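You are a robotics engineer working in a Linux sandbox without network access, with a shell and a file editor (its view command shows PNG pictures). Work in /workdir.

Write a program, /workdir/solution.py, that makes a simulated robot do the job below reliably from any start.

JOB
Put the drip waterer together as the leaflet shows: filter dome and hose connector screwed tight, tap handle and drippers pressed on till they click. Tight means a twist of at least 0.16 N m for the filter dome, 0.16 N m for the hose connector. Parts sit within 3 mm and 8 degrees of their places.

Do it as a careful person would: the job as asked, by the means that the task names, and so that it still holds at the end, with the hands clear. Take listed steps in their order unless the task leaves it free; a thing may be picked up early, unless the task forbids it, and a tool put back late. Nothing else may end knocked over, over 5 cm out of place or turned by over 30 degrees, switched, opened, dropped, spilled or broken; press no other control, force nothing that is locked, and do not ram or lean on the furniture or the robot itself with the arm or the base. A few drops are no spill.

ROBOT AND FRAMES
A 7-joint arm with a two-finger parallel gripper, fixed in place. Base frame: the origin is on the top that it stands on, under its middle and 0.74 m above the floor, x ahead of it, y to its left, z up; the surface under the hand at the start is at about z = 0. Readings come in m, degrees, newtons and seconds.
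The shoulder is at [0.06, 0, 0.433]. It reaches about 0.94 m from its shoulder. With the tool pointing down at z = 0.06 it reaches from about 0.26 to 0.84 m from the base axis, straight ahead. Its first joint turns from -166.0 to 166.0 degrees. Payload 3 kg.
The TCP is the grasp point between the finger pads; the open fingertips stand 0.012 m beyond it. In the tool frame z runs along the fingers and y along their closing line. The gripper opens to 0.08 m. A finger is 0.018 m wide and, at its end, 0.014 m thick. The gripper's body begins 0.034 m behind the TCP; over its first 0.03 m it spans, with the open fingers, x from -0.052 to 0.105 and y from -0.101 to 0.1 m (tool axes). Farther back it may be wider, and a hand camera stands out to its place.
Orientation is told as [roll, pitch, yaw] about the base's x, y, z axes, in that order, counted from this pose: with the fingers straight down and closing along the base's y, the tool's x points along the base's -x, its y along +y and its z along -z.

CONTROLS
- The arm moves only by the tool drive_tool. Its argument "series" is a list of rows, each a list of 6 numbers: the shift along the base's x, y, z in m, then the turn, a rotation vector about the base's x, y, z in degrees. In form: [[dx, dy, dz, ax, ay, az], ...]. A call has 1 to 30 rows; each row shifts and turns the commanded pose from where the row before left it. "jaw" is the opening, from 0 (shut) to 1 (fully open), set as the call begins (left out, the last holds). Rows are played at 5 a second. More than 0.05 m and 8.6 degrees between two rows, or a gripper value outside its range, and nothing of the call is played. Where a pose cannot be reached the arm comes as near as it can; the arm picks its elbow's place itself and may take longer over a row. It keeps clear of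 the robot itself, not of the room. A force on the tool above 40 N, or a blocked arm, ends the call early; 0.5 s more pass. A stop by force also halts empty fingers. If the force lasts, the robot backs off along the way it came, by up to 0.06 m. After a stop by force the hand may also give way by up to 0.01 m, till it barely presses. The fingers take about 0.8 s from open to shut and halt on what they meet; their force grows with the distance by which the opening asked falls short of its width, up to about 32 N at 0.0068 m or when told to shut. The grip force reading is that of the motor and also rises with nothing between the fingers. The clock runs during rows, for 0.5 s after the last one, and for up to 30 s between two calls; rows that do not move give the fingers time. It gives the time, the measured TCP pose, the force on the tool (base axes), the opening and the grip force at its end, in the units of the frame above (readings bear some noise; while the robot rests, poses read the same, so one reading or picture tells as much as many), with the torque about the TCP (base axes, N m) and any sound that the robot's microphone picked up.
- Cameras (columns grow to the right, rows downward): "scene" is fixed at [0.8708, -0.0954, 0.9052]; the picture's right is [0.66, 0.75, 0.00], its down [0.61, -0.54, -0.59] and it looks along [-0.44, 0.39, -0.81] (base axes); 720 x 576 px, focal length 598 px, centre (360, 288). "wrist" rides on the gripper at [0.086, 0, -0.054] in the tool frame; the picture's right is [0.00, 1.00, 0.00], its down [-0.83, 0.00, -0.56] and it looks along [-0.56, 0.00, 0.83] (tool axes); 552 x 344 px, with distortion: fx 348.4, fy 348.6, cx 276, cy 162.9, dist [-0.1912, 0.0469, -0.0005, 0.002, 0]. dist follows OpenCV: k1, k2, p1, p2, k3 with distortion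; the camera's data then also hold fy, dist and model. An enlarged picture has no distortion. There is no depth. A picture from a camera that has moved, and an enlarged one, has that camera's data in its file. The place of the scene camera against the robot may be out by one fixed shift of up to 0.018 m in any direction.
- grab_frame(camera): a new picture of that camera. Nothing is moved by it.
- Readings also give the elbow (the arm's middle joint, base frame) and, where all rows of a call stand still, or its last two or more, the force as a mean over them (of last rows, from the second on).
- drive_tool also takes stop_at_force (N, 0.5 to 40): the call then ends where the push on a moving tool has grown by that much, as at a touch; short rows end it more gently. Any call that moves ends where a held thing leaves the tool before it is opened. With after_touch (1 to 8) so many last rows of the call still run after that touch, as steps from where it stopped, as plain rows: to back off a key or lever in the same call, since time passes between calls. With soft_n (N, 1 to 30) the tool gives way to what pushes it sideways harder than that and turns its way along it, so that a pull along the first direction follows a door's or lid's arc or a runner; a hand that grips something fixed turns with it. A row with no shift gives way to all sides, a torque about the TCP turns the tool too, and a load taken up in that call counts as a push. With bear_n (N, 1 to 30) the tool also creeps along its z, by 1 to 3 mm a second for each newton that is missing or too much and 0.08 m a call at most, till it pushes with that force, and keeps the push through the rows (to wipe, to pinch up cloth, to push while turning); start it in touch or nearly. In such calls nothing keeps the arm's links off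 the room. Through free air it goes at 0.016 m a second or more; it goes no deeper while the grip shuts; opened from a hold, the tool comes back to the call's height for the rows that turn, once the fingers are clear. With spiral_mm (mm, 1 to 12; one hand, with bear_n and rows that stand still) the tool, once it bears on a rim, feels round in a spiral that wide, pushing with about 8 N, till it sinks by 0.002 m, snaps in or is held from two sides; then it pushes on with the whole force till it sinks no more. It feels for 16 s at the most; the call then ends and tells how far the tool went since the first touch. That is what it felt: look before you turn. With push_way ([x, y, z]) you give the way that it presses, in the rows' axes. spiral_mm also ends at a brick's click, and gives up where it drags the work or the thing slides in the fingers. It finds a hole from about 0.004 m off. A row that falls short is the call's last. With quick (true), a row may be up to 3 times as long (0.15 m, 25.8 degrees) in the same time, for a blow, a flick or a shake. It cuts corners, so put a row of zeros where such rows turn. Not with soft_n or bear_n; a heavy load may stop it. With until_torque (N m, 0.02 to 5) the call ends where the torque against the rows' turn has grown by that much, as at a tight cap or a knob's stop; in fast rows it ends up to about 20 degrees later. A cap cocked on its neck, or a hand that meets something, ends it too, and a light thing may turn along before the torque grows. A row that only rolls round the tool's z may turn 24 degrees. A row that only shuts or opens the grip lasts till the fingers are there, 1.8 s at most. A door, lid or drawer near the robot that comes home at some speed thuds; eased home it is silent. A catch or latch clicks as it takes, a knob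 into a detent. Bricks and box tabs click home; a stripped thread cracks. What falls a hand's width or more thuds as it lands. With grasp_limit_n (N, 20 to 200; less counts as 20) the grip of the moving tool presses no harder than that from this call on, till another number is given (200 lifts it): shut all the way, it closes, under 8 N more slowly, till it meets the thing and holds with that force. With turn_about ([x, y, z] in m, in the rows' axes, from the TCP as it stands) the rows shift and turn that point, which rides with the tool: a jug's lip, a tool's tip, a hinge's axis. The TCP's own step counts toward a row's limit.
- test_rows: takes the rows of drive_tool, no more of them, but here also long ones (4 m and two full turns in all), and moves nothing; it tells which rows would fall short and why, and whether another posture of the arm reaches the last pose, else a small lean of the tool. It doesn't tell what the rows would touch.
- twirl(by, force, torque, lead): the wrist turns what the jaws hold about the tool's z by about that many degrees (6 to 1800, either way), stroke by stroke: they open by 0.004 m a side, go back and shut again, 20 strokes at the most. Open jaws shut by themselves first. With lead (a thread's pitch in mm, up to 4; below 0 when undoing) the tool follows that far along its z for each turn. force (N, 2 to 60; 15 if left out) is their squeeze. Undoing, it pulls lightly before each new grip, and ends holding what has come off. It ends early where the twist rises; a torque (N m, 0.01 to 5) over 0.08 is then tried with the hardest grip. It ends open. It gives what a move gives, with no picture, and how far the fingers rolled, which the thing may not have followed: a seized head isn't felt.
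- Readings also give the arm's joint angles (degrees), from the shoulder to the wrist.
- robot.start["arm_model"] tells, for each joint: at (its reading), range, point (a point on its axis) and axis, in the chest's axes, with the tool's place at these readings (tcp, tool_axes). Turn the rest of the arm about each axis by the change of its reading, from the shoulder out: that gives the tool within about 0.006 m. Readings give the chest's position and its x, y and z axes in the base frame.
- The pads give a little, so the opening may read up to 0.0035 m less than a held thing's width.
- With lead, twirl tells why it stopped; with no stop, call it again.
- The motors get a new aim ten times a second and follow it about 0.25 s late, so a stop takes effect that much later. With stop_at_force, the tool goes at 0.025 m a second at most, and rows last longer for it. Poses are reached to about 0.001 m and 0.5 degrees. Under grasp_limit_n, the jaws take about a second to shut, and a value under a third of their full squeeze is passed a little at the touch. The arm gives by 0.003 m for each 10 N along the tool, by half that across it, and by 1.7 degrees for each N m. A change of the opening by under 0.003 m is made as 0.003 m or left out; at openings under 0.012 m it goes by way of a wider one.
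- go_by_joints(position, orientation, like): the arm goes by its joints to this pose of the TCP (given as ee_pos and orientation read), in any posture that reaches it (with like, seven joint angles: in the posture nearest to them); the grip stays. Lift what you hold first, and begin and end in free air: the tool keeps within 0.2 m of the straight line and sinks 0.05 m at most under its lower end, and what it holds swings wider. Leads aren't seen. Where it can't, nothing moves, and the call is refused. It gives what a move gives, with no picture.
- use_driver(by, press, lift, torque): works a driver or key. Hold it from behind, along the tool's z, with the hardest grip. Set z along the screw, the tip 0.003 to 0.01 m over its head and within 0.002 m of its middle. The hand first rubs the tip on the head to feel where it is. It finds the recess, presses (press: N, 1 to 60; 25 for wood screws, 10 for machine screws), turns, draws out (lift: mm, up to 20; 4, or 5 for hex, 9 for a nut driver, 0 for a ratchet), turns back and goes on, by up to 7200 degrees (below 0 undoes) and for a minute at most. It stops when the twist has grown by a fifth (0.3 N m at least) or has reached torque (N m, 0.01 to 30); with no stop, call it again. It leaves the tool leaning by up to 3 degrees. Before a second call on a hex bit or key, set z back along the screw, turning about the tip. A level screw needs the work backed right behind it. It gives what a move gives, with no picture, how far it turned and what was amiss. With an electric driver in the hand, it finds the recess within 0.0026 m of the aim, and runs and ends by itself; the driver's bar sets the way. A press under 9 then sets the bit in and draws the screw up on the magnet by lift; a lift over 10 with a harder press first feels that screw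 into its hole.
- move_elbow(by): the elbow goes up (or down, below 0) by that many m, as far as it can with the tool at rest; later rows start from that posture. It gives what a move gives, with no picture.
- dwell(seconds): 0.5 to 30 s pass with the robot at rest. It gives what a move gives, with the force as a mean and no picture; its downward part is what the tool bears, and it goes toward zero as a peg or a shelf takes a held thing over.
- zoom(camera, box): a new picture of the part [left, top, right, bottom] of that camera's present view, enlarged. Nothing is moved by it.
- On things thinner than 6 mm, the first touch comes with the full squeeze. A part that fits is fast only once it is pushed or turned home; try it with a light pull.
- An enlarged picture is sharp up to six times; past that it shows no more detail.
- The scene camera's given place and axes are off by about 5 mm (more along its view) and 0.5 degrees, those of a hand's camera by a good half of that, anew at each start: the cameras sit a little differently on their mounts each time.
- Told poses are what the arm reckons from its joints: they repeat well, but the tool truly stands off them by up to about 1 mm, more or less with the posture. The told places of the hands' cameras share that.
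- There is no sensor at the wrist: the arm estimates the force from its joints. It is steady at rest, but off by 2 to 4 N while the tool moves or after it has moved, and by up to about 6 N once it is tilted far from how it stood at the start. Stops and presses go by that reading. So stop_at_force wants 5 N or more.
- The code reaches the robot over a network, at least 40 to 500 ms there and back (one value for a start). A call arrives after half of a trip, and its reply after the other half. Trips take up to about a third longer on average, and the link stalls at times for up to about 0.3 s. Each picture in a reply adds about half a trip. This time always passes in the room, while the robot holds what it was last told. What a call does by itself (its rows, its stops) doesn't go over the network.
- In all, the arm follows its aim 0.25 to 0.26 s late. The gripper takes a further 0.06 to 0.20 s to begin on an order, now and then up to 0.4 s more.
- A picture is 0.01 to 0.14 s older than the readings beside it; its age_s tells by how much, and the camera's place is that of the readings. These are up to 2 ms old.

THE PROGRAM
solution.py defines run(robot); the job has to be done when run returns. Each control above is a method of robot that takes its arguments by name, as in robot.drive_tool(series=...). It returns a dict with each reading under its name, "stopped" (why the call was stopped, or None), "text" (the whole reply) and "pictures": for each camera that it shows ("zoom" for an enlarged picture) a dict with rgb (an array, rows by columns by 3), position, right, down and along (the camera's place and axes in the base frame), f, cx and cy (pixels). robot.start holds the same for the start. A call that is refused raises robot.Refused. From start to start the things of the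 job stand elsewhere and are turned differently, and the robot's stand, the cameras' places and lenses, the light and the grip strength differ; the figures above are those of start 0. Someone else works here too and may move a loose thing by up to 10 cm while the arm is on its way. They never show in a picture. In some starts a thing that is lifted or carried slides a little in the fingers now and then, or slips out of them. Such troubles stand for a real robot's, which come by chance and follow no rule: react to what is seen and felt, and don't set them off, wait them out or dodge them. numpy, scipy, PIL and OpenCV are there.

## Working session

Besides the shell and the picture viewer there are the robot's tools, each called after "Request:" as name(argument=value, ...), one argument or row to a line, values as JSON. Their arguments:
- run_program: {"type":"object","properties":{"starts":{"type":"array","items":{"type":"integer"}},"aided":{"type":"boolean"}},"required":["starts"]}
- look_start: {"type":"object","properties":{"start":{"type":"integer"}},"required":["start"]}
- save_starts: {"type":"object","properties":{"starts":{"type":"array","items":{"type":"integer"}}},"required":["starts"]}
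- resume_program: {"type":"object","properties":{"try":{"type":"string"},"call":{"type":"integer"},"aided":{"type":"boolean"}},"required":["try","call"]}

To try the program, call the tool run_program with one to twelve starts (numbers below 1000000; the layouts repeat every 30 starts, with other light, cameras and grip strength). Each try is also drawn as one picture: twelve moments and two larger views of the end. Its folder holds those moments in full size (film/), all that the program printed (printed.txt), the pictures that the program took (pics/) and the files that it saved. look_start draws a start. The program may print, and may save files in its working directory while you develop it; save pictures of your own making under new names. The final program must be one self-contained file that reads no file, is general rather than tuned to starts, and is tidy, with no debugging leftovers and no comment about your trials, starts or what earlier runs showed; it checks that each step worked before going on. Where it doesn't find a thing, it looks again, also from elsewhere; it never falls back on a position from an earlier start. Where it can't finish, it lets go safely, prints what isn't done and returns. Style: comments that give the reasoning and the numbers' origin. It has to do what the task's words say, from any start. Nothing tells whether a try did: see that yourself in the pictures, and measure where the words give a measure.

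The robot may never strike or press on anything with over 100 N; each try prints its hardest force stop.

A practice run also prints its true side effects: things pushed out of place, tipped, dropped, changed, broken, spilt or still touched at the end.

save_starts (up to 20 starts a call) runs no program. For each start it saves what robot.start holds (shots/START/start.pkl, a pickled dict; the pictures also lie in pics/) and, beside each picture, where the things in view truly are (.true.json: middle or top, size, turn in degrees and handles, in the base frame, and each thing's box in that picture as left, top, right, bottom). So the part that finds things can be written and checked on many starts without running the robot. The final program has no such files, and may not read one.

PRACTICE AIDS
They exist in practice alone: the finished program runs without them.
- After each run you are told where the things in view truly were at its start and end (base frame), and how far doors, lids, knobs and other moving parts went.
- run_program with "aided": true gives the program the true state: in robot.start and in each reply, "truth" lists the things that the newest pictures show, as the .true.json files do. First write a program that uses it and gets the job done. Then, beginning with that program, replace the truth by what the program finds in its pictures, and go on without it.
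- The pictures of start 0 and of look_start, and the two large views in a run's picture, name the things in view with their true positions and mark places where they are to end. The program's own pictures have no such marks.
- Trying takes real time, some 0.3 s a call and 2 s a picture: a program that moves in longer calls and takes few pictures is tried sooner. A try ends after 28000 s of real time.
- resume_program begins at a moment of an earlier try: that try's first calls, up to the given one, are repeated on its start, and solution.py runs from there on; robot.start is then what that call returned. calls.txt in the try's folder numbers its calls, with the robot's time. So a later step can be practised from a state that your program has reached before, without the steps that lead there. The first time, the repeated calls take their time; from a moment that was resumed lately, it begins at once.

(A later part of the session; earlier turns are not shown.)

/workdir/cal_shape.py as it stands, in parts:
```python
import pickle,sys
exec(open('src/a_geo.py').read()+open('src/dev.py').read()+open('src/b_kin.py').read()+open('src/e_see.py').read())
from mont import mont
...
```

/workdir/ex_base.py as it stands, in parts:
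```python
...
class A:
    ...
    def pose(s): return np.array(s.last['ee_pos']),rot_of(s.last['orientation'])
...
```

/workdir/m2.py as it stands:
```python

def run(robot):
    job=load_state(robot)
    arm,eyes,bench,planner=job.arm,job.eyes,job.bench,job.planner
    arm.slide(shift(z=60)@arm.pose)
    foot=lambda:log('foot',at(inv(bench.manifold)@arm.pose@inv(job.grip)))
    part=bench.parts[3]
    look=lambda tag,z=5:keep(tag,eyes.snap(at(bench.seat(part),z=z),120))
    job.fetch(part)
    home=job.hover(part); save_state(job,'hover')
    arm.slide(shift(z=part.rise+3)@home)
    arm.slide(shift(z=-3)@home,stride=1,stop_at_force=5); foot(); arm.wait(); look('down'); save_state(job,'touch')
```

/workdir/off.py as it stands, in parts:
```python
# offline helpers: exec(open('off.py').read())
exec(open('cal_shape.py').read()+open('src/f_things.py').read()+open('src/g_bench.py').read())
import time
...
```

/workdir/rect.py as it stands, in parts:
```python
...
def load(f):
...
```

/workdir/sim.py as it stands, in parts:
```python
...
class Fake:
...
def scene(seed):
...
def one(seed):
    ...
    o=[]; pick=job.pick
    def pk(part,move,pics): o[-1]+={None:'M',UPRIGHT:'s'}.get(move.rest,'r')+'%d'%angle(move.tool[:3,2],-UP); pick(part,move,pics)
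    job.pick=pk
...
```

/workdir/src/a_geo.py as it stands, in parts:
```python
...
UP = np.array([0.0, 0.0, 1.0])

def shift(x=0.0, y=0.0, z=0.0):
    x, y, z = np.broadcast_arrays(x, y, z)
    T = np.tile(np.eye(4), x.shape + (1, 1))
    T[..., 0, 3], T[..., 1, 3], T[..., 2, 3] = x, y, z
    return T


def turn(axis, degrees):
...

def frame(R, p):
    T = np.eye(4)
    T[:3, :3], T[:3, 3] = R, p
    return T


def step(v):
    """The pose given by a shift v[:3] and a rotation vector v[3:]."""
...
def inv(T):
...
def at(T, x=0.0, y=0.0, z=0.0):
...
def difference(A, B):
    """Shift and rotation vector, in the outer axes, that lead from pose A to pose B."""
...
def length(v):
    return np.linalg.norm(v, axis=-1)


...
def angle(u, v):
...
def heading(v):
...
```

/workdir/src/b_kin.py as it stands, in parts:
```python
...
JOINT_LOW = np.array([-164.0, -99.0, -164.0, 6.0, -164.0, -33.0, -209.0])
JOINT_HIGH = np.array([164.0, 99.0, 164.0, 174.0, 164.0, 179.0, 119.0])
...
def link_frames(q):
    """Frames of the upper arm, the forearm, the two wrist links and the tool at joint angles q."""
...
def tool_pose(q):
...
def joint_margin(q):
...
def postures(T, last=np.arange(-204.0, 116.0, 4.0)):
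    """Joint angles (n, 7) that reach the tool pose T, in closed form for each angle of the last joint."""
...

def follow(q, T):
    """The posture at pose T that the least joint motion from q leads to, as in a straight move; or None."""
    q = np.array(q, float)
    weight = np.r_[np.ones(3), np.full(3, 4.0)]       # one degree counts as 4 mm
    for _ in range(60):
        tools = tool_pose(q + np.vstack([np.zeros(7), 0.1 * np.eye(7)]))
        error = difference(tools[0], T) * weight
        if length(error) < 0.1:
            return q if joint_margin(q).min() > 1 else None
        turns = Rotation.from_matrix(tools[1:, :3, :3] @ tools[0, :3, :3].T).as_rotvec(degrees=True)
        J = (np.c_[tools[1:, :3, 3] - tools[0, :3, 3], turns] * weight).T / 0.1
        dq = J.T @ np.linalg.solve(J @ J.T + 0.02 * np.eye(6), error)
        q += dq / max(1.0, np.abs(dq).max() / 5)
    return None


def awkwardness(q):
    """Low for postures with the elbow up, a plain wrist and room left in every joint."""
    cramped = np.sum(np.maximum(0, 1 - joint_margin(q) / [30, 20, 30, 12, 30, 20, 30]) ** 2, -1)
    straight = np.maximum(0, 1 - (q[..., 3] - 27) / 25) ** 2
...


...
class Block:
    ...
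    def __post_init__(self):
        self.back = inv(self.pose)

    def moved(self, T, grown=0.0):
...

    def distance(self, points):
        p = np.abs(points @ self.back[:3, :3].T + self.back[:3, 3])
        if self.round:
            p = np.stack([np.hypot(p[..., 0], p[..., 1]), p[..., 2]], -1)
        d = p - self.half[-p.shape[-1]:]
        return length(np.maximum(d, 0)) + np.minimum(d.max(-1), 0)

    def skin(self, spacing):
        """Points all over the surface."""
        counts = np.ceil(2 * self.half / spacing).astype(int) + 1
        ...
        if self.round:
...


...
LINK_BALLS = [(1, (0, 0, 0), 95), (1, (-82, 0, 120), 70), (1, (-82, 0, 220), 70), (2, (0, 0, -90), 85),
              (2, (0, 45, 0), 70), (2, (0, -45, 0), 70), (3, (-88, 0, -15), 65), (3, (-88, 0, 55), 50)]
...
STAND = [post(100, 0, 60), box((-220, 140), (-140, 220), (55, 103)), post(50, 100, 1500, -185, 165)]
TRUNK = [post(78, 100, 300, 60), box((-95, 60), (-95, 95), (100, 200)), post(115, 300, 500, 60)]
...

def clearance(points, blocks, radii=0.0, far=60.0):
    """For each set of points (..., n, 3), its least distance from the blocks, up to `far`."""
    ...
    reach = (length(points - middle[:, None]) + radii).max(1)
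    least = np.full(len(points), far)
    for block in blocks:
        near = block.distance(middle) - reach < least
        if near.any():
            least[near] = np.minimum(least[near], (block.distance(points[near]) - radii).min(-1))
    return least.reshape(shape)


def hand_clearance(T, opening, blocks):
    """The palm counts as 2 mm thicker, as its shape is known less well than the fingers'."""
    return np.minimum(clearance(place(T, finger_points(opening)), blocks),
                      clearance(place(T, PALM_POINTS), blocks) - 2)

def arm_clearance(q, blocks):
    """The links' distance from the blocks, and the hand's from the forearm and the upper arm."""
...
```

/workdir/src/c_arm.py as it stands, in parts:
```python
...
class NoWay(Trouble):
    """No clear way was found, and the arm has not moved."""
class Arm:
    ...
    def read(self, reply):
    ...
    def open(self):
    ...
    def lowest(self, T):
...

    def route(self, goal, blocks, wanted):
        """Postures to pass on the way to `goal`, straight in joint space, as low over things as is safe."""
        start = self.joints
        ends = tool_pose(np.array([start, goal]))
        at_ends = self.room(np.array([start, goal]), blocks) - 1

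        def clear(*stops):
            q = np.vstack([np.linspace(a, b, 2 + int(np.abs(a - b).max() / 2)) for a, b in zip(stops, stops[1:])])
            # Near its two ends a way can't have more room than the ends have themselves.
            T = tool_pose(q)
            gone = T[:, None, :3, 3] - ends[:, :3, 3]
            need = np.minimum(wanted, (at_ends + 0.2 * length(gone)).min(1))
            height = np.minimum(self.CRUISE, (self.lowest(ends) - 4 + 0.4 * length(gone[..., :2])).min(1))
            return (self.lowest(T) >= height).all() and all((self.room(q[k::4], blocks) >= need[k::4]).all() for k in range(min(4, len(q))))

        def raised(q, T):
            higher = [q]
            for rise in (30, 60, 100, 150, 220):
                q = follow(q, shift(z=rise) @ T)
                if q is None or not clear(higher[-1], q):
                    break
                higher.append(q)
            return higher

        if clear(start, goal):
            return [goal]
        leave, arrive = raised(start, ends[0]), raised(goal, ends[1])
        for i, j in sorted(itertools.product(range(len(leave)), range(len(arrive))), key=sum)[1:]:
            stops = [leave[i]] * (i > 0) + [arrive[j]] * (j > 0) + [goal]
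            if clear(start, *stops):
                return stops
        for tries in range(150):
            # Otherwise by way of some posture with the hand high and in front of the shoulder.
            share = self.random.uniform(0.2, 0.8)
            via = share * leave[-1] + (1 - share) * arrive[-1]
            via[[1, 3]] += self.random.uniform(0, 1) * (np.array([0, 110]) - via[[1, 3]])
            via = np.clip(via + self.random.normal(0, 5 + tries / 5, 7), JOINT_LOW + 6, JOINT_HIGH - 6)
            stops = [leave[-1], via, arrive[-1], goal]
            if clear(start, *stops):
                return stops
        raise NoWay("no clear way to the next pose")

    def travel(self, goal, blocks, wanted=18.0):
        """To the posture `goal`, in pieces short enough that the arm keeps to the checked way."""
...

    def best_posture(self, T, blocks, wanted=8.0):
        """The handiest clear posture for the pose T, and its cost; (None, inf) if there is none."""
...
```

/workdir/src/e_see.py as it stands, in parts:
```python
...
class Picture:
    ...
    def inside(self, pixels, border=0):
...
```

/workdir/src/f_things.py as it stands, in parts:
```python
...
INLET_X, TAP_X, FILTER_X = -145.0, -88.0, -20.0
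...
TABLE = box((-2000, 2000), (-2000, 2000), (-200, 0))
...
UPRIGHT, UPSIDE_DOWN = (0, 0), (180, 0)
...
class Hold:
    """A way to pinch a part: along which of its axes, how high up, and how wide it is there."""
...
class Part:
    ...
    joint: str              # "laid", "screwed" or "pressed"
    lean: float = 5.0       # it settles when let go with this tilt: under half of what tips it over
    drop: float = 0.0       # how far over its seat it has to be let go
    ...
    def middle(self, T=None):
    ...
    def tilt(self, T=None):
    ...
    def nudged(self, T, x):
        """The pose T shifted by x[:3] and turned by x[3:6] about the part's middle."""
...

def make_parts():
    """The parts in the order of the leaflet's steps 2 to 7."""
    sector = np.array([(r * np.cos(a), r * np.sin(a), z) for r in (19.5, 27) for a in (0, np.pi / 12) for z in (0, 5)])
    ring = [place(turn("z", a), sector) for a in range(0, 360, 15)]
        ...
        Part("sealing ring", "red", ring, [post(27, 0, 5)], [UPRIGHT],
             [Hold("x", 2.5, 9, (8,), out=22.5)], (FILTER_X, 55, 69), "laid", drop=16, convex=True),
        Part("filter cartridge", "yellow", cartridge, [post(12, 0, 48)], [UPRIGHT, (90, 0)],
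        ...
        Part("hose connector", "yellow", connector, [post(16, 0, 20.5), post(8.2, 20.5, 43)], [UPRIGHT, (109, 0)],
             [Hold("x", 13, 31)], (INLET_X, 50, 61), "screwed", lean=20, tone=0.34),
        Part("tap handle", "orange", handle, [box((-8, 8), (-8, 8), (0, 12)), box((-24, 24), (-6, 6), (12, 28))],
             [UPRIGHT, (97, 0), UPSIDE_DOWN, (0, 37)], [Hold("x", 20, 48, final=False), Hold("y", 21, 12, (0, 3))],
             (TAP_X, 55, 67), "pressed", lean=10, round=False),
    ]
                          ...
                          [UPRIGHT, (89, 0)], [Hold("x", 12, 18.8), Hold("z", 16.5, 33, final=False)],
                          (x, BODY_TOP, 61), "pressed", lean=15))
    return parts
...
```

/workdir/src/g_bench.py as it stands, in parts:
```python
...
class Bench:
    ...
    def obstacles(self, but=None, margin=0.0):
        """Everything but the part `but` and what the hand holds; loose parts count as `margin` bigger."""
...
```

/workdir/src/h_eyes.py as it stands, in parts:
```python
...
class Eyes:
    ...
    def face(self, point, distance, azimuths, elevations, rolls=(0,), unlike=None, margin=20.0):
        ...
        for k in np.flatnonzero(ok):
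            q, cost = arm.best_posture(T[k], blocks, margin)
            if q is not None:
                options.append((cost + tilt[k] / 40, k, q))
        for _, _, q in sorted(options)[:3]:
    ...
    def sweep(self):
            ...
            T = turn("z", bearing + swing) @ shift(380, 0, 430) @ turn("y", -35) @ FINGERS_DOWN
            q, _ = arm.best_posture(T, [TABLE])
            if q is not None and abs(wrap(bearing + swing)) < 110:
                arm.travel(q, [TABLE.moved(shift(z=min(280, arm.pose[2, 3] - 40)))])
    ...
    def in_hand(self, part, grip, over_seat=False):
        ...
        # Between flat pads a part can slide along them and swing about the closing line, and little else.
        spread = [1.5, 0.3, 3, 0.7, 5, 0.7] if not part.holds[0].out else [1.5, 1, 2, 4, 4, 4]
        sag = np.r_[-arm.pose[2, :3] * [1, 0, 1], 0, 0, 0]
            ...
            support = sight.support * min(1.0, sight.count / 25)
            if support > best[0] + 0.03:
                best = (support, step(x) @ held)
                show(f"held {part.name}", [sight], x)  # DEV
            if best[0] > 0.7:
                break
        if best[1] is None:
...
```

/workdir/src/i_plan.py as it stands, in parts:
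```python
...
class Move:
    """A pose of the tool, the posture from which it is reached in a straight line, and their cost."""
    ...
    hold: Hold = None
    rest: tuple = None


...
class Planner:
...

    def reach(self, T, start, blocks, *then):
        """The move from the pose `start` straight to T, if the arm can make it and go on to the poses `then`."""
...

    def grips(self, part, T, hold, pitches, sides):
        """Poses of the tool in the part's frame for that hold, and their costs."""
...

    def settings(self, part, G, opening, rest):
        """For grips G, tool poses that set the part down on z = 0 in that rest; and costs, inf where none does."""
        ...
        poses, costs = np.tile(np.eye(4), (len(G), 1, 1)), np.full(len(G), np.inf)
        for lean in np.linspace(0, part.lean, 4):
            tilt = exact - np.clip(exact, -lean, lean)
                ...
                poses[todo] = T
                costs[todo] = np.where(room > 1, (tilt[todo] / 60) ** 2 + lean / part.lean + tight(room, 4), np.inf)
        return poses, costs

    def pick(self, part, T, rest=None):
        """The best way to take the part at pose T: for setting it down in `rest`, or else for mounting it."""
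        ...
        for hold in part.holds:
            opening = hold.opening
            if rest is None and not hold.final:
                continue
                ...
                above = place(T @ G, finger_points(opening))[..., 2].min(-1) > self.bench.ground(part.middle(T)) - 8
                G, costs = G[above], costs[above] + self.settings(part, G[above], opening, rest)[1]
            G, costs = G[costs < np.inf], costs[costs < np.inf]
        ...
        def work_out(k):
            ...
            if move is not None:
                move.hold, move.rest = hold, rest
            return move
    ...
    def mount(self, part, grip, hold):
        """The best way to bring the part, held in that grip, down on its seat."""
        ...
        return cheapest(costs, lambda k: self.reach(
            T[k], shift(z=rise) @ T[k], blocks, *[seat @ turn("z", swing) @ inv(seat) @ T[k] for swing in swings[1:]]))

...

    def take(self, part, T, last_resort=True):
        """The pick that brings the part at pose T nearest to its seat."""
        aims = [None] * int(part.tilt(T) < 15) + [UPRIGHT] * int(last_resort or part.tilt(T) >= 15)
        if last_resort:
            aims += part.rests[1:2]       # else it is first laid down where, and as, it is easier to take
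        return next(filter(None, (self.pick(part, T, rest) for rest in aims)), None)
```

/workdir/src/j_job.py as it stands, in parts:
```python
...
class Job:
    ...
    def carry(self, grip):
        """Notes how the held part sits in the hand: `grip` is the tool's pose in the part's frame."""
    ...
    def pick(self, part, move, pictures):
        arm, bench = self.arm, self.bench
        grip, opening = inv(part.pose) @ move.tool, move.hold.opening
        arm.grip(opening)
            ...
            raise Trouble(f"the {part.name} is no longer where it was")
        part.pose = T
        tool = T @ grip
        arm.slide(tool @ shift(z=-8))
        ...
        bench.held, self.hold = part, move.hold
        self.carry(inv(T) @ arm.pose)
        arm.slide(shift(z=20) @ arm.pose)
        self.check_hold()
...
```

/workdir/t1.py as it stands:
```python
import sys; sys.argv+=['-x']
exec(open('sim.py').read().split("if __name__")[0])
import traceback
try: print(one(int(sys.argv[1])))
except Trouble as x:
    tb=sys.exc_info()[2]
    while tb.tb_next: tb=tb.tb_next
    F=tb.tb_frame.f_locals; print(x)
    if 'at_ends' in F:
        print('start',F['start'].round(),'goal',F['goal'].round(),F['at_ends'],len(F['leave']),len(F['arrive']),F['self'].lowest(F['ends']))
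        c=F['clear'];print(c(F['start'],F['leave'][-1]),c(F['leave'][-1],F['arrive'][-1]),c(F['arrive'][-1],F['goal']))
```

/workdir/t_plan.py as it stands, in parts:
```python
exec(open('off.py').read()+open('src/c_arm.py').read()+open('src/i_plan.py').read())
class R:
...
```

```bash
cd /workdir && export OMP_NUM_THREADS=1 OPENBLAS_NUM_THREADS=1; (python t1.py 6; python t1.py 9) & cat > t2.py <<'E'
exec(open('sim.py').read().split("if __name__")[0])
np.set_printoptions(suppress=True,precision=1,linewidth=200)
def setup(seed,k):
    B,st=scene(seed); R=Fake(st); arm=Arm(R); P=Planner(arm,B)
    for p in B.parts[:k]: p.pose=B.seat(p); p.mounted=True
    return B,arm,P,B.parts[k]
def who(T,opening,blocks):
    r=[(float(hand_clearance(T,opening,[b])),at(b.pose).round().tolist(),b.half.tolist()) for b in blocks]; return sorted(r)[:2]
if __name__=='__main__':
  for seed,k in((0,0),(3,2)):
    B,arm,P,part=setup(seed,k); print(part.name,at(inv(B.manifold),*part.middle()),B.manifold[:2,3],heading(B.manifold[:2,0]))
    h=part.holds[0]; G,c=P.grips(part,part.pose,h,[0],[0]); blocks=B.obstacles(but=part,margin=2)
    print(np.array([hand_clearance(part.pose@g,h.opening,blocks+STAND+TRUNK) for g in G])); print(who(part.pose@G[0],h.opening,blocks+STAND+TRUNK))
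    print(P.mount(part,G[0],h) is None)
    seat=B.seat(part);T = seat @ shift(z=part.drop) @ turn("z", np.arange(0, 360, 15)) @ G[0]
    print(hand_clearance(T,h.width+7,blocks+STAND+TRUNK)); print(who(T[0],h.width+7,blocks+STAND+TRUNK))
    print([ (arm.best_posture(t,blocks)[0] is not None, P.reach(t,shift(z=50)@t,blocks) is not None, P.reach(t,shift(z=50)@t,blocks,seat@turn('z',-90)@inv(seat)@t) is not None) for t in T[::3]])
E
python t2.py; wait
```

```text
sealing ring [-250.    60.    20.5] [440. 310.] 0.0
[ 0.3  0.3 -1.5 -1.5 -1.5 -1.5 -1.5 -1.5 -8.5 -8.5 -8.5 -8.5 -8.5 -8.5 -1.5 -1.5 -1.5 -1.5 -1.5 -1.5 -1.5 -1.5 -0.2 -0.2  0.3  0.3 -1.5 -1.5 -1.5 -1.5 -1.5 -1.5 -1.5 -1.5 -1.5 -1.5 -1.5 -1.5 -1.5
 -1.5 -1.5 -1.5 -1.5 -1.5 -1.5 -1.5 -0.2 -0.2]
[(0.3341736460904201, [176.0, 370.0, 9.0], [3.0, 38.0, 9.0]), (2.5059738157571085, [204.0, 370.0, 9.0], [3.0, 38.0, 9.0])]
False
[0.5 0.5 0.5 0.5 0.5 0.5 0.5 0.5 0.5 0.5 0.5 0.5 0.5 0.5 0.5 0.5 0.5 0.5 0.5 0.5 0.5 0.5 0.5 0.5]
[(0.5, [420.0, 310.0, 34.0], [18.5, 18.5, 34.5]), (14.5, [420.0, 310.0, 28.0], [27.5, 27.5, 27.5])]
[(True, True, True), (True, True, True), (True, True, True), (True, True, True), (True, True, False), (True, True, False), (True, True, True), (True, True, True)]
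filter dome [-357.   -25.    37.5] [ 310. -140.] -90.0
[28. 28. 28. 28. 28. 28. 28. 28. 28. 28. 28. 28. 28. 28. 28. 28. 28. 28. 28. 28. 28. 28. 28. 28.]
[(28.0, [315.0, -140.0, -21.0], [400.0, 165.0, 29.0]), (36.0, [310.0, -140.0, -100.0], [2000.0, 2000.0, 100.0])]
True
[14.5 14.5 14.5 14.5 14.5 14.5 14.5 14.5 14.5 14.5 14.5 14.5 14.5 14.5 14.5 14.5 14.5 14.5 14.5 14.5 14.5 14.5 14.5 14.5]
[(14.5, [310.0, -120.0, 79.0], [12.0, 12.0, 24.0]), (20.615528128088304, [310.0, -120.0, 34.0], [18.5, 18.5, 34.5])]
[(True, False, False), (True, False, False), (True, False, False), (True, False, False), (True, False, False), (True, True, True), (True, False, False), (True, False, False)]
no clear way to the next pose
start [ 90.  30.   4. 161.  10. -11.  32.] goal [ 44.  26.  -3. 140.   5.  15. -68.] [14.28465639 15.00385288] 1 6 [28.00009658 85.00385288]
True False True
no clear way to the next pose
start [ 31.  37.  -5. 136.  -3.  17. -20.] goal [  86.   25.  -20.  160.    5.   -8. -117.] [19.0001478  14.99981493] 6 4 [28.0001478  82.99967017]
True True False
```

```bash
cd /workdir && export OMP_NUM_THREADS=1 OPENBLAS_NUM_THREADS=1; cat > t3.py <<'E'
exec(open('t2.py').read().split("\nif __name__")[0])
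B,arm,P,part=setup(3,2); h=part.holds[0]; G,c=P.grips(part,part.pose,h,[0],[0]); blocks=B.obstacles(but=part,margin=2)
seat=B.seat(part);T = seat @ shift(z=part.drop) @ turn("z", np.arange(0, 360, 45)) @ G[0]
def parts(q,blocks):
    frames = link_frames(q)
    balls = np.stack([at(frames[link], *middle) for link, middle, _ in LINK_BALLS], -2)
    return np.array([min(b.distance(p) for b in blocks)-r for p,(_,_,r) in zip(balls,LINK_BALLS)]), arm_clearance(q,[])
for t in T:
    q,c=arm.best_posture(t,blocks); e=follow(q,shift(z=60)@t)
    print(q, parts(q,blocks+STAND)[1], e, None if e is None else parts(e,blocks+STAND), hand_clearance(shift(z=60)@t,50,STAND+TRUNK))
q=np.array([ 90,30,4,161,10,-11,32.]); B,arm,P,part=setup(6,1)
for r in (0,30,60,100):
    e=follow(q,shift(z=r)@tool_pose(q)); print(e,None if e is None else parts(e,STAND),hand_clearance(shift(z=r)@tool_pose(q),50,STAND+TRUNK))
E
python t3.py; python - <<'E'
import pickle
st=pickle.load(open('/workdir/shots/0/start.pkl','rb'))
for j in st['arm_model']['joints'] if 'joints' in st['arm_model'] else st['arm_model']: print(j)
E
```

```text
[ -6.1  25.8 -32.3 164.3 -64.5 -14.9  28. ] 60.0 None None 58.0
[ -5.7  26.  -32.8 164.1 -65.5 -15.1 -16. ] 60.0 None None 49.38338503635748
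[ -5.2  26.2 -33.3 163.9 -66.5 -15.3 -60. ] 60.0 None None 48.9186547679314
[  -6.5   25.6  -31.8  164.5  -63.5  -14.8 -108. ] 60.0 None None 58.0
[ -2.1  23.1  -4.9 157.3 101.4   2.   72. ] 60.0 None None 58.0
[  1.1  23.2  -7.7 157.6 101.    3.1  28. ] 60.0 None None 49.38338503635748
[-44.7  25.5  31.7 164.6  63.3 -14.7  12. ] 60.0 None None 48.91865476793137
[ -6.5  25.6 -31.8 164.5 -63.5 -14.8  72. ] 60.0 None None 58.0
[ 90.  30.   4. 161.  10. -11.  32.] (array([102.7, 141.2, 130.7, 108.9,  75.9, 100.4, 147.2, 104.9]), np.float64(60.0)) 19.246447712541105
[ 91.1  22.4   3.2 163.8  10.6  -6.2  32. ] (array([ 93.5, 129.5, 124.1, 105.5,  75.9, 130.3, 168.6, 128.3]), np.float64(60.0)) 34.556353914696984
[ 93.8  14.6   0.9 166.1  11.   -0.6  32.1] (array([ 88.2, 117.9, 117.3, 101.9,  76. , 158. , 168.6, 153.4]), np.float64(60.0)) 58.0
[101.    3.9  -7.8 168.5   4.7   7.8  36.8] (array([ 99.3, 114.7, 117.3, 104.7,  81. , 166.2, 168.6, 183.5]), np.float64(60.0)) 58.0
at
range
point
axis
slides
tcp
tool_axes
```

```bash
cd /workdir && python - <<'E'
def sub(f,a,b,n=1):
    s=open(f).read(); assert s.count(a)>=1,(f,a); open(f,'w').write(s.replace(a,b) if n==0 else s.replace(a,b,n))
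def between(f,a,b,new):
    s=open(f).read(); i=s.index(a); j=s.index(b,i) if b else len(s); open(f,'w').write(s[:i]+new+s[j:])
open('ed.py','w').write('''def sub(f,a,b,n=1):
    s=open(f).read(); assert s.count(a)>=1,(f,a); open(f,'w').write(s.replace(a,b) if n==0 else s.replace(a,b,n))
def between(f,a,b,new):
    s=open(f).read(); i=s.index(a); j=s.index(b,i) if b else len(s); open(f,'w').write(s[:i]+new+s[j:])
''')
between('src/a_geo.py','def shift','def frame','''def identity(shape):
    T = np.zeros(shape + (4, 4))
    T[...] = np.eye(4)
    return T


def shift(x=0.0, y=0.0, z=0.0):
    T = identity(np.broadcast(x, y, z).shape)
    T[..., 0, 3], T[..., 1, 3], T[..., 2, 3] = x, y, z
    return T


def turn(axis, degrees):
    i, j = {"x": (1, 2), "y": (2, 0), "z": (0, 1)}[axis]
    a = np.radians(degrees)
    T = identity(np.shape(a))
    T[..., i, i] = T[..., j, j] = np.cos(a)
    T[..., j, i], T[..., i, j] = np.sin(a), -np.sin(a)
    return T


''')
between('src/b_kin.py','def follow','def awkwardness','''def follow(q, T):
    """The posture at pose T that the least joint motion from q leads to, as in a straight move; or None."""
    q = np.array(q, float)
    weight = np.r_[np.ones(3), np.full(3, 4.0)]       # one degree counts as 4 mm
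    for _ in range(25):
        upper, fore, wrist, bent, tool = link_frames(q)
        error = difference(tool, T) * weight
        if length(error) < 0.1:
            return q if joint_margin(q).min() > 1 else None
        axes = np.array([UP, turn("z", q[0])[:3, 1], upper[:3, 2], fore[:3, 1], wrist[:3, 2], bent[:3, 1], tool[:3, 2]])
        levers = tool[:3, 3] - np.array([F[:3, 3] for F in (upper, upper, upper, fore, wrist, wrist, tool)])
        J = (np.c_[np.radians(np.cross(axes, levers)), axes] * weight).T
        dq = J.T @ np.linalg.solve(J @ J.T + 0.02 * np.eye(6), error)
        q += dq / max(1.0, np.abs(dq).max() / 8)
    return None


''')
between('src/c_arm.py','    def route','    def travel','''    def route(self, goal, blocks, wanted):
        """Postures to pass on the way to `goal`, straight in joint space, as low over things as is safe."""
        start = self.joints
        ends = tool_pose(np.array([start, goal]))
        room, low = self.room(np.array([start, goal]), blocks) - 1, self.lowest(ends) - 4

        def clear(a, b):
            q = np.linspace(a, b, 2 + int(np.abs(a - b).max() / 2))
            # Near its two ends a way can't have more room than the ends have themselves.
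            T = tool_pose(q)
            gone = T[:, None, :3, 3] - ends[:, :3, 3]
            need = np.minimum(wanted, (room + 0.2 * np.maximum(0, length(gone) - 60 * (room > 8))).min(1))
            height = np.minimum(self.CRUISE, (low + 0.4 * length(gone[..., :2])).min(1))
            return (self.lowest(T) >= height).all() and all(
                (self.room(q[k::4], blocks) >= need[k::4]).all() for k in range(min(4, len(q))))

        def raised(q, T):
            """Ways from q straight up, each longer than the one before."""
            ways = [[q]]
            for rise in (30, 60, 100, 150, 220):
                q = follow(q, shift(z=rise) @ T)
                if q is None or not clear(ways[-1][-1], q):
                    break
                ways.append(ways[-1] + [q])
            return ways

        def shortened(way):
            if len(way) < 2:
                return []
            k = next(k for k in range(len(way) - 1, 0, -1) if k == 1 or clear(way[0], way[k]))
            return [way[k]] + shortened(way[k:])

        if clear(start, goal):
            return [goal]
        trees = raised(start, ends[0]), raised(goal, ends[1])
        for out, back in sorted(itertools.product(*trees), key=lambda pair: len(pair[0] + pair[1]))[1:]:
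            if clear(out[-1], back[-1]):
                return shortened(out + back[::-1])
        # Otherwise ways grow from both ends towards chance postures with the hand high, until two of them meet.
        for tries in range(500):
            aim = start + self.random.uniform() * (goal - start)
            aim[[1, 3]] += self.random.uniform() * (np.array([0, 110]) - aim[[1, 3]])
            aim = np.clip(aim + self.random.normal(0, 8 + tries / 15, 7), JOINT_LOW + 6, JOINT_HIGH - 6)
            tree = trees[tries % 2]
            way = min(tree, key=lambda way: length(way[-1] - aim))
            q = way[-1] + (aim - way[-1]) * self.random.choice([0.1, 0.3, 1.0])
            if clear(way[-1], q):
                tree.append(way + [q])
                out, back = (min(tree, key=lambda way: length(way[-1] - q)) for tree in trees)
                if clear(out[-1], back[-1]):
                    return shortened(out + back[::-1])
        raise NoWay("no clear way to the next pose")

''')
between('src/c_arm.py','    def best_posture',None,'''    def choices(self, T, blocks, wanted=8.0):
        """Clear postures for the pose T with their costs: the handiest first, each well unlike those before."""
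        q = postures(T)
        cost = awkwardness(q) + np.abs(q - self.joints).sum(1) / 600
        while np.isfinite(cost).any():
            k = np.argmin(cost)
            clear = arm_clearance(q[k], blocks + STAND) > wanted
            if clear:
                yield q[k], cost[k]
            cost[np.abs(q - q[k]).max(1) < (35 if clear else 15)] = np.inf


''')
sub('src/h_eyes.py','''            q, cost = arm.best_posture(T[k], blocks, margin)
            if q is not None:
                options''','''            for q, cost in itertools.islice(arm.choices(T[k], blocks, margin), 1):
                options''')
sub('src/h_eyes.py','''            q, _ = arm.best_posture(T, [TABLE])
''','''            q, _ = next(arm.choices(T, [TABLE]), (None, None))
''')
between('src/i_plan.py','    def reach','    def grips','''    def reach(self, T, start, blocks, then=None, stroke=0.0):
        """The move from the pose `start` straight to T, if the arm can make it, go on to `then` and turn the hand."""
        best = None
        for q, cost in itertools.islice(self.arm.choices(T, blocks), 5):
            if best is not None and cost > best.cost:
                break
            ends = [follow(q, end) for end in (start, then) if end is not None]
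            if all(end is not None and np.abs(end - q).max() < 40 for end in ends):
                ends = np.array(ends + [q + stroke * np.eye(7)[6]])
                cost += max(0.0, awkwardness(ends).max() - awkwardness(q))
                if joint_margin(ends).min() > 1 and arm_clearance(ends, blocks + STAND).min() > 6 and (best is None or cost < best.cost):
                    best = Move(T, ends[0], cost)
        return best

''')
sub('src/i_plan.py','''            T[k], shift(z=rise) @ T[k], blocks, *[seat @ turn("z", swing) @ inv(seat) @ T[k] for swing in swings[1:]]))''','''            T[k], shift(z=rise) @ T[k], blocks, stroke=-swings[-1]))''')
sub('src/i_plan.py','''        for lean in np.linspace(0, part.lean, 4):''','''        most = part.lean if rest == UPRIGHT else 36.0       # on its side it settles from almost any tilt
        for lean in np.linspace(0, most, 4):''')
sub('src/i_plan.py','lean / part.lean +','lean / most +')
sub('src/f_things.py','''[Hold("x", 2.5, 9, (8,), out=22.5)], (FILTER_X, 55, 69), "laid", drop=16''','''[Hold("x", 2.5, 9, (10.2,), out=22.5)], (FILTER_X, 55, 69), "laid", drop=15.5''')
between('src/i_plan.py','    def take',None,'''    def take(self, part, T, last_resort=True):
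        """The pick that brings the part at pose T nearest to its seat."""
        standing = part.tilt(T) < 15
        aims = [(None, 0)] * int(standing) + [(UPRIGHT, 0)] * int(last_resort or not standing)
        if last_resort and len(part.rests) > 1:
            # Else it is first laid down where it is easier to take. At the end of the arm's reach the
            # hand has no choice of direction; then the closing fingers swing the part into line.
            aims += [(part.rests[1], skew) for skew in (0, 12, -12, 24, -24, 36, -36)]
        for rest, skew in aims:
            move = self.pick(part, part.skewed(T, skew), rest, spare=abs(skew) / 3)
            if move is not None:
                move.skew = skew
                return move
        return None


''')
sub('src/i_plan.py','''    def pick(self, part, T, rest=None):''','''    def pick(self, part, T, rest, spare):''')
sub('src/i_plan.py','''            opening = hold.opening
            if rest is None and not''','''            opening = hold.opening + spare
            if rest is None and not''')
sub('src/i_plan.py','''self.settings(part, G[above], opening, rest)[1]''','''self.settings(part, G[above], hold.opening, rest)[1]''')
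sub('src/i_plan.py','''                move.hold, move.rest = hold, rest''','''                move.hold, move.opening, move.rest = hold, hold.opening + spare, rest''')
sub('src/i_plan.py','''    rest: tuple = None
''','''    opening: float = None
    rest: tuple = None      # what the part is to be set down in; None if it goes to its seat
    skew: float = 0.0       # how far the closing fingers will swing it
''')
sub('src/f_things.py','''

def make_parts''','''
    def skewed(self, T, yaw):
        return self.nudged(T, np.r_[np.zeros(5), yaw])


def make_parts''')
sub('src/j_job.py','grip, opening = inv(part.pose) @ move.tool, move.hold.opening','grip, opening = inv(part.skewed(part.pose, move.skew)) @ move.tool, move.opening')
sub('src/j_job.py','''        part.pose = T
''','''        part.pose, T = T, part.skewed(T, move.skew)
''')
sub('sim.py',"+'%d'%angle(move.tool[:3,2],-UP)","+'%d'%angle(move.tool[:3,2],-UP)+('k%d'%move.skew if move.skew else '')")
E
export OMP_NUM_THREADS=1 OPENBLAS_NUM_THREADS=1; time python sim.py 0 11
```

```text
0 ring:M0 cart:M0 dome:M0 conn:s37M0 hand:s37M9 red:s49M0 bla:s45M0 gre:r39k24s41M0 whi:r28s49M0 49s
1 ring:M0 cart:M0 dome:M0 conn:s32M0 hand:s32M9 red:s49M9 bla:s49M9 gre:r12s20M9 whi:s49M9 50s
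2 ring:M0 cart:M0 dome:M0 conn:s53M0 hand:s53M10 red:s32M0 bla:s29M0 gre:s29M0 whi:s49M0 24s
3 ring:M0 cart:M0 dome:M0 conn:s53M0 hand:r4s37M9 red:r10s41M10 bla:s25M0 gre:s49M0 whi:s41M0 39s
4 ring:M0 cart:M0 dome:M0 conn:r0s37M0 hand:s37M10 red:r36s29M0 bla:s41M0 gre:r0s32M0 whi:r27s41M0 52s
5 ring:M0 cart:M0 dome:M0 conn:s32M0 hand:r0s32M9 red:s20M0 bla:s20M0 gre:s49M0 whi:s49M0 33s
6 ring:M0 cart:M0 dome:M0 conn:r0s57M0 hand:s32M9 red:s45M0 bla:r0s41M0 gre:r2s41M0 whi:s32M0 44s
7 ring:M0 cart:M0 dome:M0 conn:s57M0 hand:s32M10 red:s45M0 bla:r6s49M10 gre:s20M9 whi:s49M10 31s
8 ring:M0 cart:M0 dome:M0 conn:s32M0 hand:r12s37M9 red:s45M0 bla:s25M0 gre:r10s25M0 whi:r14s32M0 44s
9 ring:M0 cart:M0 dome:M0 conn:s53M0 hand:s32M10 red:s32M0 bla:r0s45M0 gre:s16M0 whi:s32M0 31s
10 ring:M0 cart:M0 dome:M0 conn:r21s37M0 hand:s57M10 red:s45M0 bla:r0s45M0 gre:s41M0 whi:s32M0 47s
real	4m6.280s
user	7m8.446s
sys	0m4.925s
```

```bash
cd /workdir && export OMP_NUM_THREADS=1 OPENBLAS_NUM_THREADS=1; python -m cProfile -s cumtime sim.py 8 9 | head -42 | cut -c1-150
```

```text
8 ring:M0 cart:M0 dome:M0 conn:s32M0 hand:r12s37M9 red:s45M0 bla:s25M0 gre:r10s25M0 whi:r14s32M0 51s
         16950546 function calls (16933348 primitive calls) in 51.729 seconds

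   Ordered by: cumulative time

   ncalls  tottime  percall  cumtime  percall filename:lineno(function)
    537/1    0.042    0.000   51.742   51.742 {built-in method builtins.exec}
        1    0.000    0.000   51.742   51.742 sim.py:1(<module>)
        1    0.000    0.000   51.078   51.078 sim.py:47(one)
        9    0.001    0.000   46.058    5.118 <string>:1449(fetch)
    10164    2.680    0.000   43.781    0.004 <string>:244(clearance)
   550316   13.020    0.000   37.121    0.000 <string>:190(distance)
     2343    0.067    0.000   34.019    0.015 <string>:258(hand_clearance)
       46    0.003    0.000   29.584    0.643 <string>:1354(take)
       49    0.032    0.001   29.573    0.604 <string>:1254(pick)
        9    0.001    0.000   22.081    2.453 <string>:1432(put)
  1758802   21.340    0.000   21.340    0.000 {method 'reduce' of 'numpy.ufunc' objects}
   215/39    0.007    0.000   19.834    0.509 <string>:1186(cheapest)
        9    0.002    0.000   18.191    2.021 <string>:1322(put)
       81    0.001    0.000   15.983    0.197 <string>:1336(work_out)
       73    0.018    0.000   14.572    0.200 <string>:398(travel)
       73    0.003    0.000   14.457    0.198 <string>:345(route)
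     1783    0.019    0.000   13.634    0.008 <string>:334(room)
      625    0.030    0.000   13.430    0.021 <string>:351(clear)
     1466    0.004    0.000   13.146    0.009 {built-in method builtins.all}
     2214    0.014    0.000   13.131    0.006 <string>:358(<genexpr>)
   566503    0.263    0.000   13.089    0.000 {method 'max' of 'numpy.ndarray' objects}
   566503    0.156    0.000   12.826    0.000 _methods.py:41(_amax)
   585682    0.539    0.000   10.809    0.000 <string>:68(length)
   585682    3.040    0.000   10.196    0.000 _linalg.py:2623(norm)
     4252    0.118    0.000    8.963    0.002 <string>:264(arm_clearance)
       64    0.004    0.000    7.463    0.117 <string>:361(raised)
      368    0.012    0.000    6.881    0.019 <string>:1276(work_out)
       37    0.012    0.000    6.773    0.183 <string>:987(face)
       18    0.001    0.000    6.685    0.371 <string>:1098(locate)
  736/628    0.001    0.000    6.668    0.011 {built-in method builtins.any}
       72    0.001    0.000    6.667    0.093 <string>:1107(<genexpr>)
      640    0.022    0.000    5.651    0.009 <string>:1203(reach)
       74    0.064    0.001    5.237    0.071 <string>:1232(settings)
     3265    0.041    0.000    5.194    0.002 <string>:411(choices)
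        9    0.001    0.000    4.799    0.533 <string>:1462(hover)
      157    0.014    0.000    4.300    0.027 <string>:1292(mount)
```

```bash
cd /workdir && python - <<'E'
from ed import *
sub('src/a_geo.py','''    return np.linalg.norm(v, axis=-1)''','''    return np.sqrt(np.einsum("...i,...i", v, v))''')
between('src/b_kin.py','    def distance','    def skin','''    def distance(self, points):
        """From the surface; below zero inside."""
        p = np.abs(self.back[:3, :3] @ points.reshape(-1, 3).T + self.back[:3, 3:])
        if self.round:
            p = np.array([np.sqrt(p[0] ** 2 + p[1] ** 2), p[2]])
        d = p - self.half[-len(p):, None]
        return (np.sqrt((np.maximum(d, 0) ** 2).sum(0)) + np.minimum(d.max(0), 0)).reshape(points.shape[:-1])

''')
between('src/b_kin.py','    least = np.full(len(points), far)','def hand_clearance','''    least = np.full(len(points), far)
    # Most blocks are too far off to matter, which the ball round each of them shows cheaply.
    apart = length(middle[:, None] - np.reshape([block.pose[:3, 3] for block in blocks], (-1, 3))) - reach[:, None]
    for block, gap in zip(blocks, apart.min(0, initial=np.inf)):
        if gap - block.span < far:
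            near = block.distance(middle) - reach < least
            if near.any():
                least[near] = np.minimum(least[near], (block.distance(points[near]) - radii).min(-1))
    return least.reshape(shape)


''')
sub('src/b_kin.py','''        self.back = inv(self.pose)
''','''        self.back, self.span = inv(self.pose), length(self.half)
''')
sub('src/b_kin.py','radii=0.0, far=60.0','radii=0.0, far=55.0')
E
export OMP_NUM_THREADS=1 OPENBLAS_NUM_THREADS=1; python -m cProfile -s cumtime sim.py 8 9 | head -22 | cut -c1-150; (python sim.py 11 55 -f > sim1.txt 2>&1 &)
```

```text
8 ring:M0 cart:M0 dome:M0 conn:s32M0 hand:r12s37M9 red:s45M0 bla:s25M0 gre:r10s25M0 whi:r14s32M0 22s
         9901103 function calls (9883904 primitive calls) in 23.099 seconds

   Ordered by: cumulative time

   ncalls  tottime  percall  cumtime  percall filename:lineno(function)
    537/1    0.038    0.000   23.112   23.112 {built-in method builtins.exec}
        1    0.000    0.000   23.112   23.112 sim.py:1(<module>)
        1    0.000    0.000   22.392   22.392 sim.py:47(one)
        9    0.000    0.000   19.990    2.221 <string>:1453(fetch)
    10164    2.386    0.000   15.313    0.002 <string>:245(clearance)
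       46    0.003    0.000   11.570    0.252 <string>:1358(take)
       49    0.031    0.001   11.560    0.236 <string>:1258(pick)
   329373    7.588    0.000    9.981    0.000 <string>:190(distance)
     2343    0.036    0.000    9.379    0.004 <string>:262(hand_clearance)
   215/39    0.006    0.000    9.096    0.233 <string>:1190(cheapest)
        9    0.001    0.000    8.747    0.972 <string>:1436(put)
        9    0.002    0.000    6.910    0.768 <string>:1326(put)
     4252    0.120    0.000    6.884    0.002 <string>:268(arm_clearance)
       73    0.018    0.000    6.736    0.092 <string>:402(travel)
       73    0.002    0.000    6.614    0.091 <string>:349(route)
       81    0.001    0.000    6.389    0.079 <string>:1340(work_out)
```

```bash
cd /workdir && python - <<'E'
from ed import *
sub('src/h_eyes.py','[1.5, 0.3, 3, 0.7, 5, 0.7]','[1.5, 0.6, 3, 1, 5, 1]')
sub('src/h_eyes.py','''            if support > best[0] + 0.03:''','''            if support > best[0] + 0.05:''')
sub('src/h_eyes.py','''            if best[0] > 0.7:
                break''','''            if best[0] > (0.8 if slid or swung else 0.55):
                break''')
E
python build.py m2.py runs/013_start0/state_end.pkl
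```

```text
1540 lines
```

Request:
resume_program(
  try="013_start0",
  call=364,
)

```text
start 0: the program crashed; ended at 574 s after 56 calls; force stops 0; side effects: dw nipple is still touched; picture: runs/015_start0/film.png
truly, at the start (base frame, m): sealing ring middle [0.19, 0.37, 0.021], turned 0.0 degrees; filter cartridge middle [0.138, 0.43, 0.032], turned 65.0 degrees; filter dome middle [0.079, 0.389, 0.038], turned -7.0 degrees; hose connector middle [0.255, 0.229, 0.021], turned 42.0 degrees; tap handle middle [0.69, 0.203, 0.016], turned 43.0 degrees; red dripper middle [0.72, 0.319, 0.018], turned 126.0 degrees; black dripper middle [0.703, 0.414, 0.018], turned 0.0 degrees; green dripper middle [0.823, 0.364, 0.018], turned -11.0 degrees; white dripper middle [0.787, 0.412, 0.018], turned -9.0 degrees; waterer leaflet middle [0.44, 0.585, 0.134], turned 0.0 degrees; drip manifold middle [0.44, 0.31, 0.039], turned 0.0 degrees; watering board middle [0.44, 0.315, 0.009], turned 0.0 degrees
truly, at the end (base frame, m): filter dome middle [0.42, 0.31, 0.088], turned -59.0 degrees; hose connector middle [0.471, 0.188, 0.041], turned 95.0 degrees; tap handle middle [0.69, 0.203, 0.016], turned 43.0 degrees; red dripper middle [0.717, 0.316, 0.018], turned -135.0 degrees; black dripper middle [0.703, 0.41, 0.018], turned -99.0 degrees; green dripper middle [0.822, 0.361, 0.018], turned -110.0 degrees; white dripper middle [0.786, 0.408, 0.018], turned -108.0 degrees; drip manifold middle [0.44, 0.31, 0.039], turned 0.0 degrees; watering board middle [0.44, 0.315, 0.009], turned 0.0 degrees; waterer leaflet middle [0.44, 0.585, 0.134], turned 0.0 degrees
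[-2.0, -0.5, -1.3] T [-0.05, -0.28, 0.05] w 44.6 0.1  ['stops so far: 1, the hardest at 40 N']
   . 561.4 go_by dq 1.1  [458.4, 200.2, 213.4] [0.2, -27.5, -41.3] F [-3.3, 0.5, -1.1] T [-0.1, -0.3, -0.01] w 44.6 0.1  ['stops so far: 1, the hardest at 40 N']
   . 563.1 go_by dq 1.5  [458.4, 200.5, 94.0] [0.0, -27.6, -41.0] F [-1.5, 1.2, 0.2] T [-0.11, -0.07, -0.03] w 44.6 0.1  ['stops so far: 1, the hardest at 40 N']
   . 564.0 go_by dq 1.9  [458.1, 200.5, 63.0] [-0.1, -27.6, -41.0] F [-0.2, 1.0, -2.0] T [-0.19, -0.02, -0.04] w 44.6 0.1  ['stops so far: 1, the hardest at 40 N']
   . 565.1 dwell  {'seconds': 0.5} [458.2, 200.4, 63.4] [-0.1, -27.5, -41.0] F [-0.3, 1.0, -2.0] T [-0.19, -0.04, -0.04] w 44.6 0.1  ['stops so far: 1, the hardest at 40 N']
recheck [0.93, 0.87, 0.69] [0.05, 0.2, -0.53, 1.01, -0.82, 0.66]
   . 567.2 drive [10.7, -10.2, -29.1, 1.1, -0.9, 0.4]  [468.0, 189.8, 34.3] [1.3, -27.6, -41.7] F [-3.3, -0.4, -1.3] T [0.04, -0.28, 0.1] w 44.6 0.1  ['stops so far: 1, the hardest at 40 N']
   . 569.2 drive [3.8, -1.9, -7.1, 0.2, -0.0, 0.4] {'stop_at_force': 8} [472.7, 188.6, 26.9] [1.8, -27.6, -41.5] F [-1.7, 1.1, -1.6] T [-0.16, -0.2, 0.05] w 44.6 0.1  ['stops so far: 1, the hardest at 40 N']
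pick error [-0.88, -0.69, 0.27, -0.14, 0.29, 0.02]
   . 570.9 drive [0.0, 0.0, 0.0, 0.0, 0.0, 0.0] {'jaw': 0.0, 'grasp_limit_n': 200} [472.7, 188.7, 26.9] [1.9, -27.6, -41.5] F [-1.3, 1.2, -1.6] T [-0.12, -0.18, 0.06] w 29.9 32.8  ['stops so far: 1, the hardest at 40 N']
   . 572.1 drive [0.0, 0.0, 20.0, 0.0, 0.0, 0.0]  [472.5, 188.1, 46.9] [1.8, -27.6, -41.5] F [-1.2, 0.2, -3.4] T [-0.18, -0.11, 0.03] w 29.9 31.7  ['stops so far: 1, the hardest at 40 N']
   . 573.3 dwell  {'seconds': 0.5} [472.5, 188.1, 46.8] [1.8, -27.6, -41.5] F [-1.3, 0.2, -3.5] T [-0.18, -0.13, 0.03] w 29.9 32.7  ['stops so far: 1, the hardest at 40 N']
in hand hose connector 0.63 [-0.26, 2.1, -0.05, -0.64, -2.94, -1.87]
Traceback (most recent call last):
  File "solution.py", line 1537, in run
    job.fetch(part)
    ~~~~~~~~~^^^^^^
  File "solution.py", line 1511, in fetch
    self.put(move.rest)
    ~~~~~~~~^^^^^^^^^^^
  File "solution.py", line 1488, in put
    raise NoWay(f"no place to set the {part.name} down")
<run_path>.NoWay: no place to set the hose connector down
```

```bash
cd /workdir && python - <<'E'
from ed import *
sub('src/f_things.py','lean=20, tone','lean=33, tone')
sub('src/f_things.py','lean=10, round','lean=15, round')
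sub('src/f_things.py','lean=15))','lean=25))')
sub('src/f_things.py','under half of what tips it over','two thirds of what tips it over')
sub('src/i_plan.py','def settings(self, part, G, opening, rest):','def settings(self, part, G, opening, rest, share=1.0):')
sub('src/i_plan.py','np.linspace(0, most, 4)','np.linspace(0, share * most, 5)')
sub('src/i_plan.py','lean / most +','2 * (lean / most) ** 2 +')
sub('src/i_plan.py','''                G, costs = G[above], costs[above] + self.settings(part, G[above], hold.opening, rest)[1]''','''                # Some of the lean is kept in hand, as the grip never comes out just as planned.
                G, costs = G[above], costs[above] + self.settings(part, G[above], hold.opening, rest, 0.75)[1]''')
sub('src/j_job.py','''        self.carry(inv(T) @ arm.pose)
''','''        # The pads have lined the part up; only a miss along them remains.
        miss = difference(np.eye(4), inv(tool) @ arm.pose)
        self.carry(grip @ step(miss * [1, 0, 1, 0, 1, 0]))
''')
E
cat sim1.txt; python build.py m2.py runs/013_start0/state_end.pkl
```

```text
1543 lines
```

Request:
resume_program(
  try="013_start0",
  call=364,
)

```text
start 0: the program ran to its end; ended at 622 s after 98 calls; force stops 0; side effects: dw nipple is still touched; picture: runs/016_start0/film.png
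truly, at the start (base frame, m): sealing ring middle [0.19, 0.37, 0.021], turned 0.0 degrees; filter cartridge middle [0.138, 0.43, 0.032], turned 65.0 degrees; filter dome middle [0.079, 0.389, 0.038], turned -7.0 degrees; hose connector middle [0.255, 0.229, 0.021], turned 42.0 degrees; tap handle middle [0.69, 0.203, 0.016], turned 43.0 degrees; red dripper middle [0.72, 0.319, 0.018], turned 126.0 degrees; black dripper middle [0.703, 0.414, 0.018], turned 0.0 degrees; green dripper middle [0.823, 0.364, 0.018], turned -11.0 degrees; white dripper middle [0.787, 0.412, 0.018], turned -9.0 degrees; waterer leaflet middle [0.44, 0.585, 0.134], turned 0.0 degrees; drip manifold middle [0.44, 0.31, 0.039], turned 0.0 degrees; watering board middle [0.44, 0.315, 0.009], turned 0.0 degrees
truly, at the end (base frame, m): sealing ring middle [0.418, 0.31, 0.056], turned -6.0 degrees; filter dome middle [0.42, 0.31, 0.088], turned -59.0 degrees; hose connector middle [0.295, 0.311, 0.077], turned -29.0 degrees; tap handle middle [0.69, 0.203, 0.016], turned 43.0 degrees; red dripper middle [0.717, 0.316, 0.018], turned -135.0 degrees; black dripper middle [0.703, 0.41, 0.018], turned -99.0 degrees; green dripper middle [0.822, 0.361, 0.018], turned -110.0 degrees; white dripper middle [0.786, 0.408, 0.018], turned -108.0 degrees; drip manifold middle [0.44, 0.31, 0.039], turned 0.0 degrees; watering board middle [0.44, 0.315, 0.009], turned 0.0 degrees; waterer leaflet middle [0.44, 0.585, 0.134], turned 0.0 degrees
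606.6 drive [0.0, 0.0, 0.0, 0.0, 0.0, 0.0] {'jaw': 0.0, 'grasp_limit_n': 200} [483.9, 181.1, 27.8] [0.8, 1.0, 63.1] F [1.0, 1.1, -1.5] T [-0.19, 0.16, 0.02] w 31.5 31.5  ['stops so far: 1, the hardest at 40 N']
   . 607.8 drive [0.0, 0.0, 20.0, 0.0, 0.0, 0.0]  [484.4, 180.7, 47.9] [0.8, 1.0, 63.1] F [-1.7, 0.1, -2.3] T [0.03, -0.11, -0.05] w 31.5 31.8  ['stops so far: 1, the hardest at 40 N']
   . 608.9 dwell  {'seconds': 0.5} [484.4, 180.8, 47.8] [0.8, 1.0, 63.1] F [-1.6, 0.1, -2.3] T [0.05, -0.11, -0.05] w 31.5 31.5  ['stops so far: 1, the hardest at 40 N']
in hand hose connector 0.9 [-1.19, 0.14, 0.36, 0.43, -2.23, 0.18]
   . 610.9 go_by dq 0.3  [415.7, 279.1, 199.2] [1.1, 1.1, 61.9] F [0.9, 0.2, -2.0] T [0.04, -0.05, -0.06] w 31.5 31.8  ['stops so far: 1, the hardest at 40 N']
   . 612.5 go_by dq 2.4  [295.8, 310.4, 317.1] [0.4, 1.9, 60.4] F [0.2, 0.8, -2.8] T [-0.13, 0.04, -0.05] w 31.5 31.8  ['stops so far: 1, the hardest at 40 N']
   . 613.9 go_by dq 2.1  [306.9, 326.3, 208.2] [0.8, 1.8, 60.4] F [-0.7, 1.1, -2.5] T [-0.08, 0.0, -0.01] w 31.5 32.4  ['stops so far: 1, the hardest at 40 N']
   . 615.3 go_by dq 0.4  [295.7, 309.9, 97.6] [0.3, 1.7, 60.3] F [-1.1, 1.8, -1.2] T [-0.17, 0.0, -0.07] w 31.5 32.1  ['stops so far: 1, the hardest at 40 N']
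   . 616.4 dwell  {'seconds': 0.5} [295.7, 309.9, 97.4] [0.3, 1.8, 60.3] F [-1.5, 1.3, -1.5] T [-0.13, -0.06, -0.09] w 31.5 32.4  ['stops so far: 1, the hardest at 40 N']
in hand hose connector 0.85 [0.59, 0.07, -0.07, 0.03, -0.16, 0.14]
seat [-0.65, 0.63, -0.06] [0.09, 0.1, 0.13] 0.97 61
STATE hover clock 616.4
   . 617.6 drive [-0.2, 1.5, -13.5, -0.2, 0.3, -0.0]  [295.8, 311.9, 84.1] [0.4, 2.3, 60.3] F [0.1, 0.2, -2.4] T [-0.06, 0.0, -0.06] w 31.5 32.1  ['stops so far: 1, the hardest at 40 N']
   . 620.2 drive [-0.3, -0.5, -17.2, 0.2, -0.0, 0.0] {'stop_at_force': 5} [295.4, 311.5, 75.2] [0.4, 2.3, 60.3] F [-0.1, 1.2, -4.4] T [-0.08, 0.01, 0.0] w 31.5 31.9 stopped in row 10: the force on the tool changed by as much as was asked; the commanded pose now lies on the row's line, as far along as the tool got ['stops so far: 1, the hardest at 40 N', "stopped in row 10: the force on the tool changed by as much as was asked; the commanded pose now lies on the row's line, as far along as the tool got"]
foot [-145.07, -0.02, 55.3]
   . 621.3 dwell  {'seconds': 0.5} [295.4, 311.5, 75.2] [0.4, 2.3, 60.3] F [0.1, 1.3, -4.5] T [-0.09, 0.02, 0.0] w 31.5 32.2  ['stops so far: 1, the hardest at 40 N']
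STATE touch clock 621.3
```

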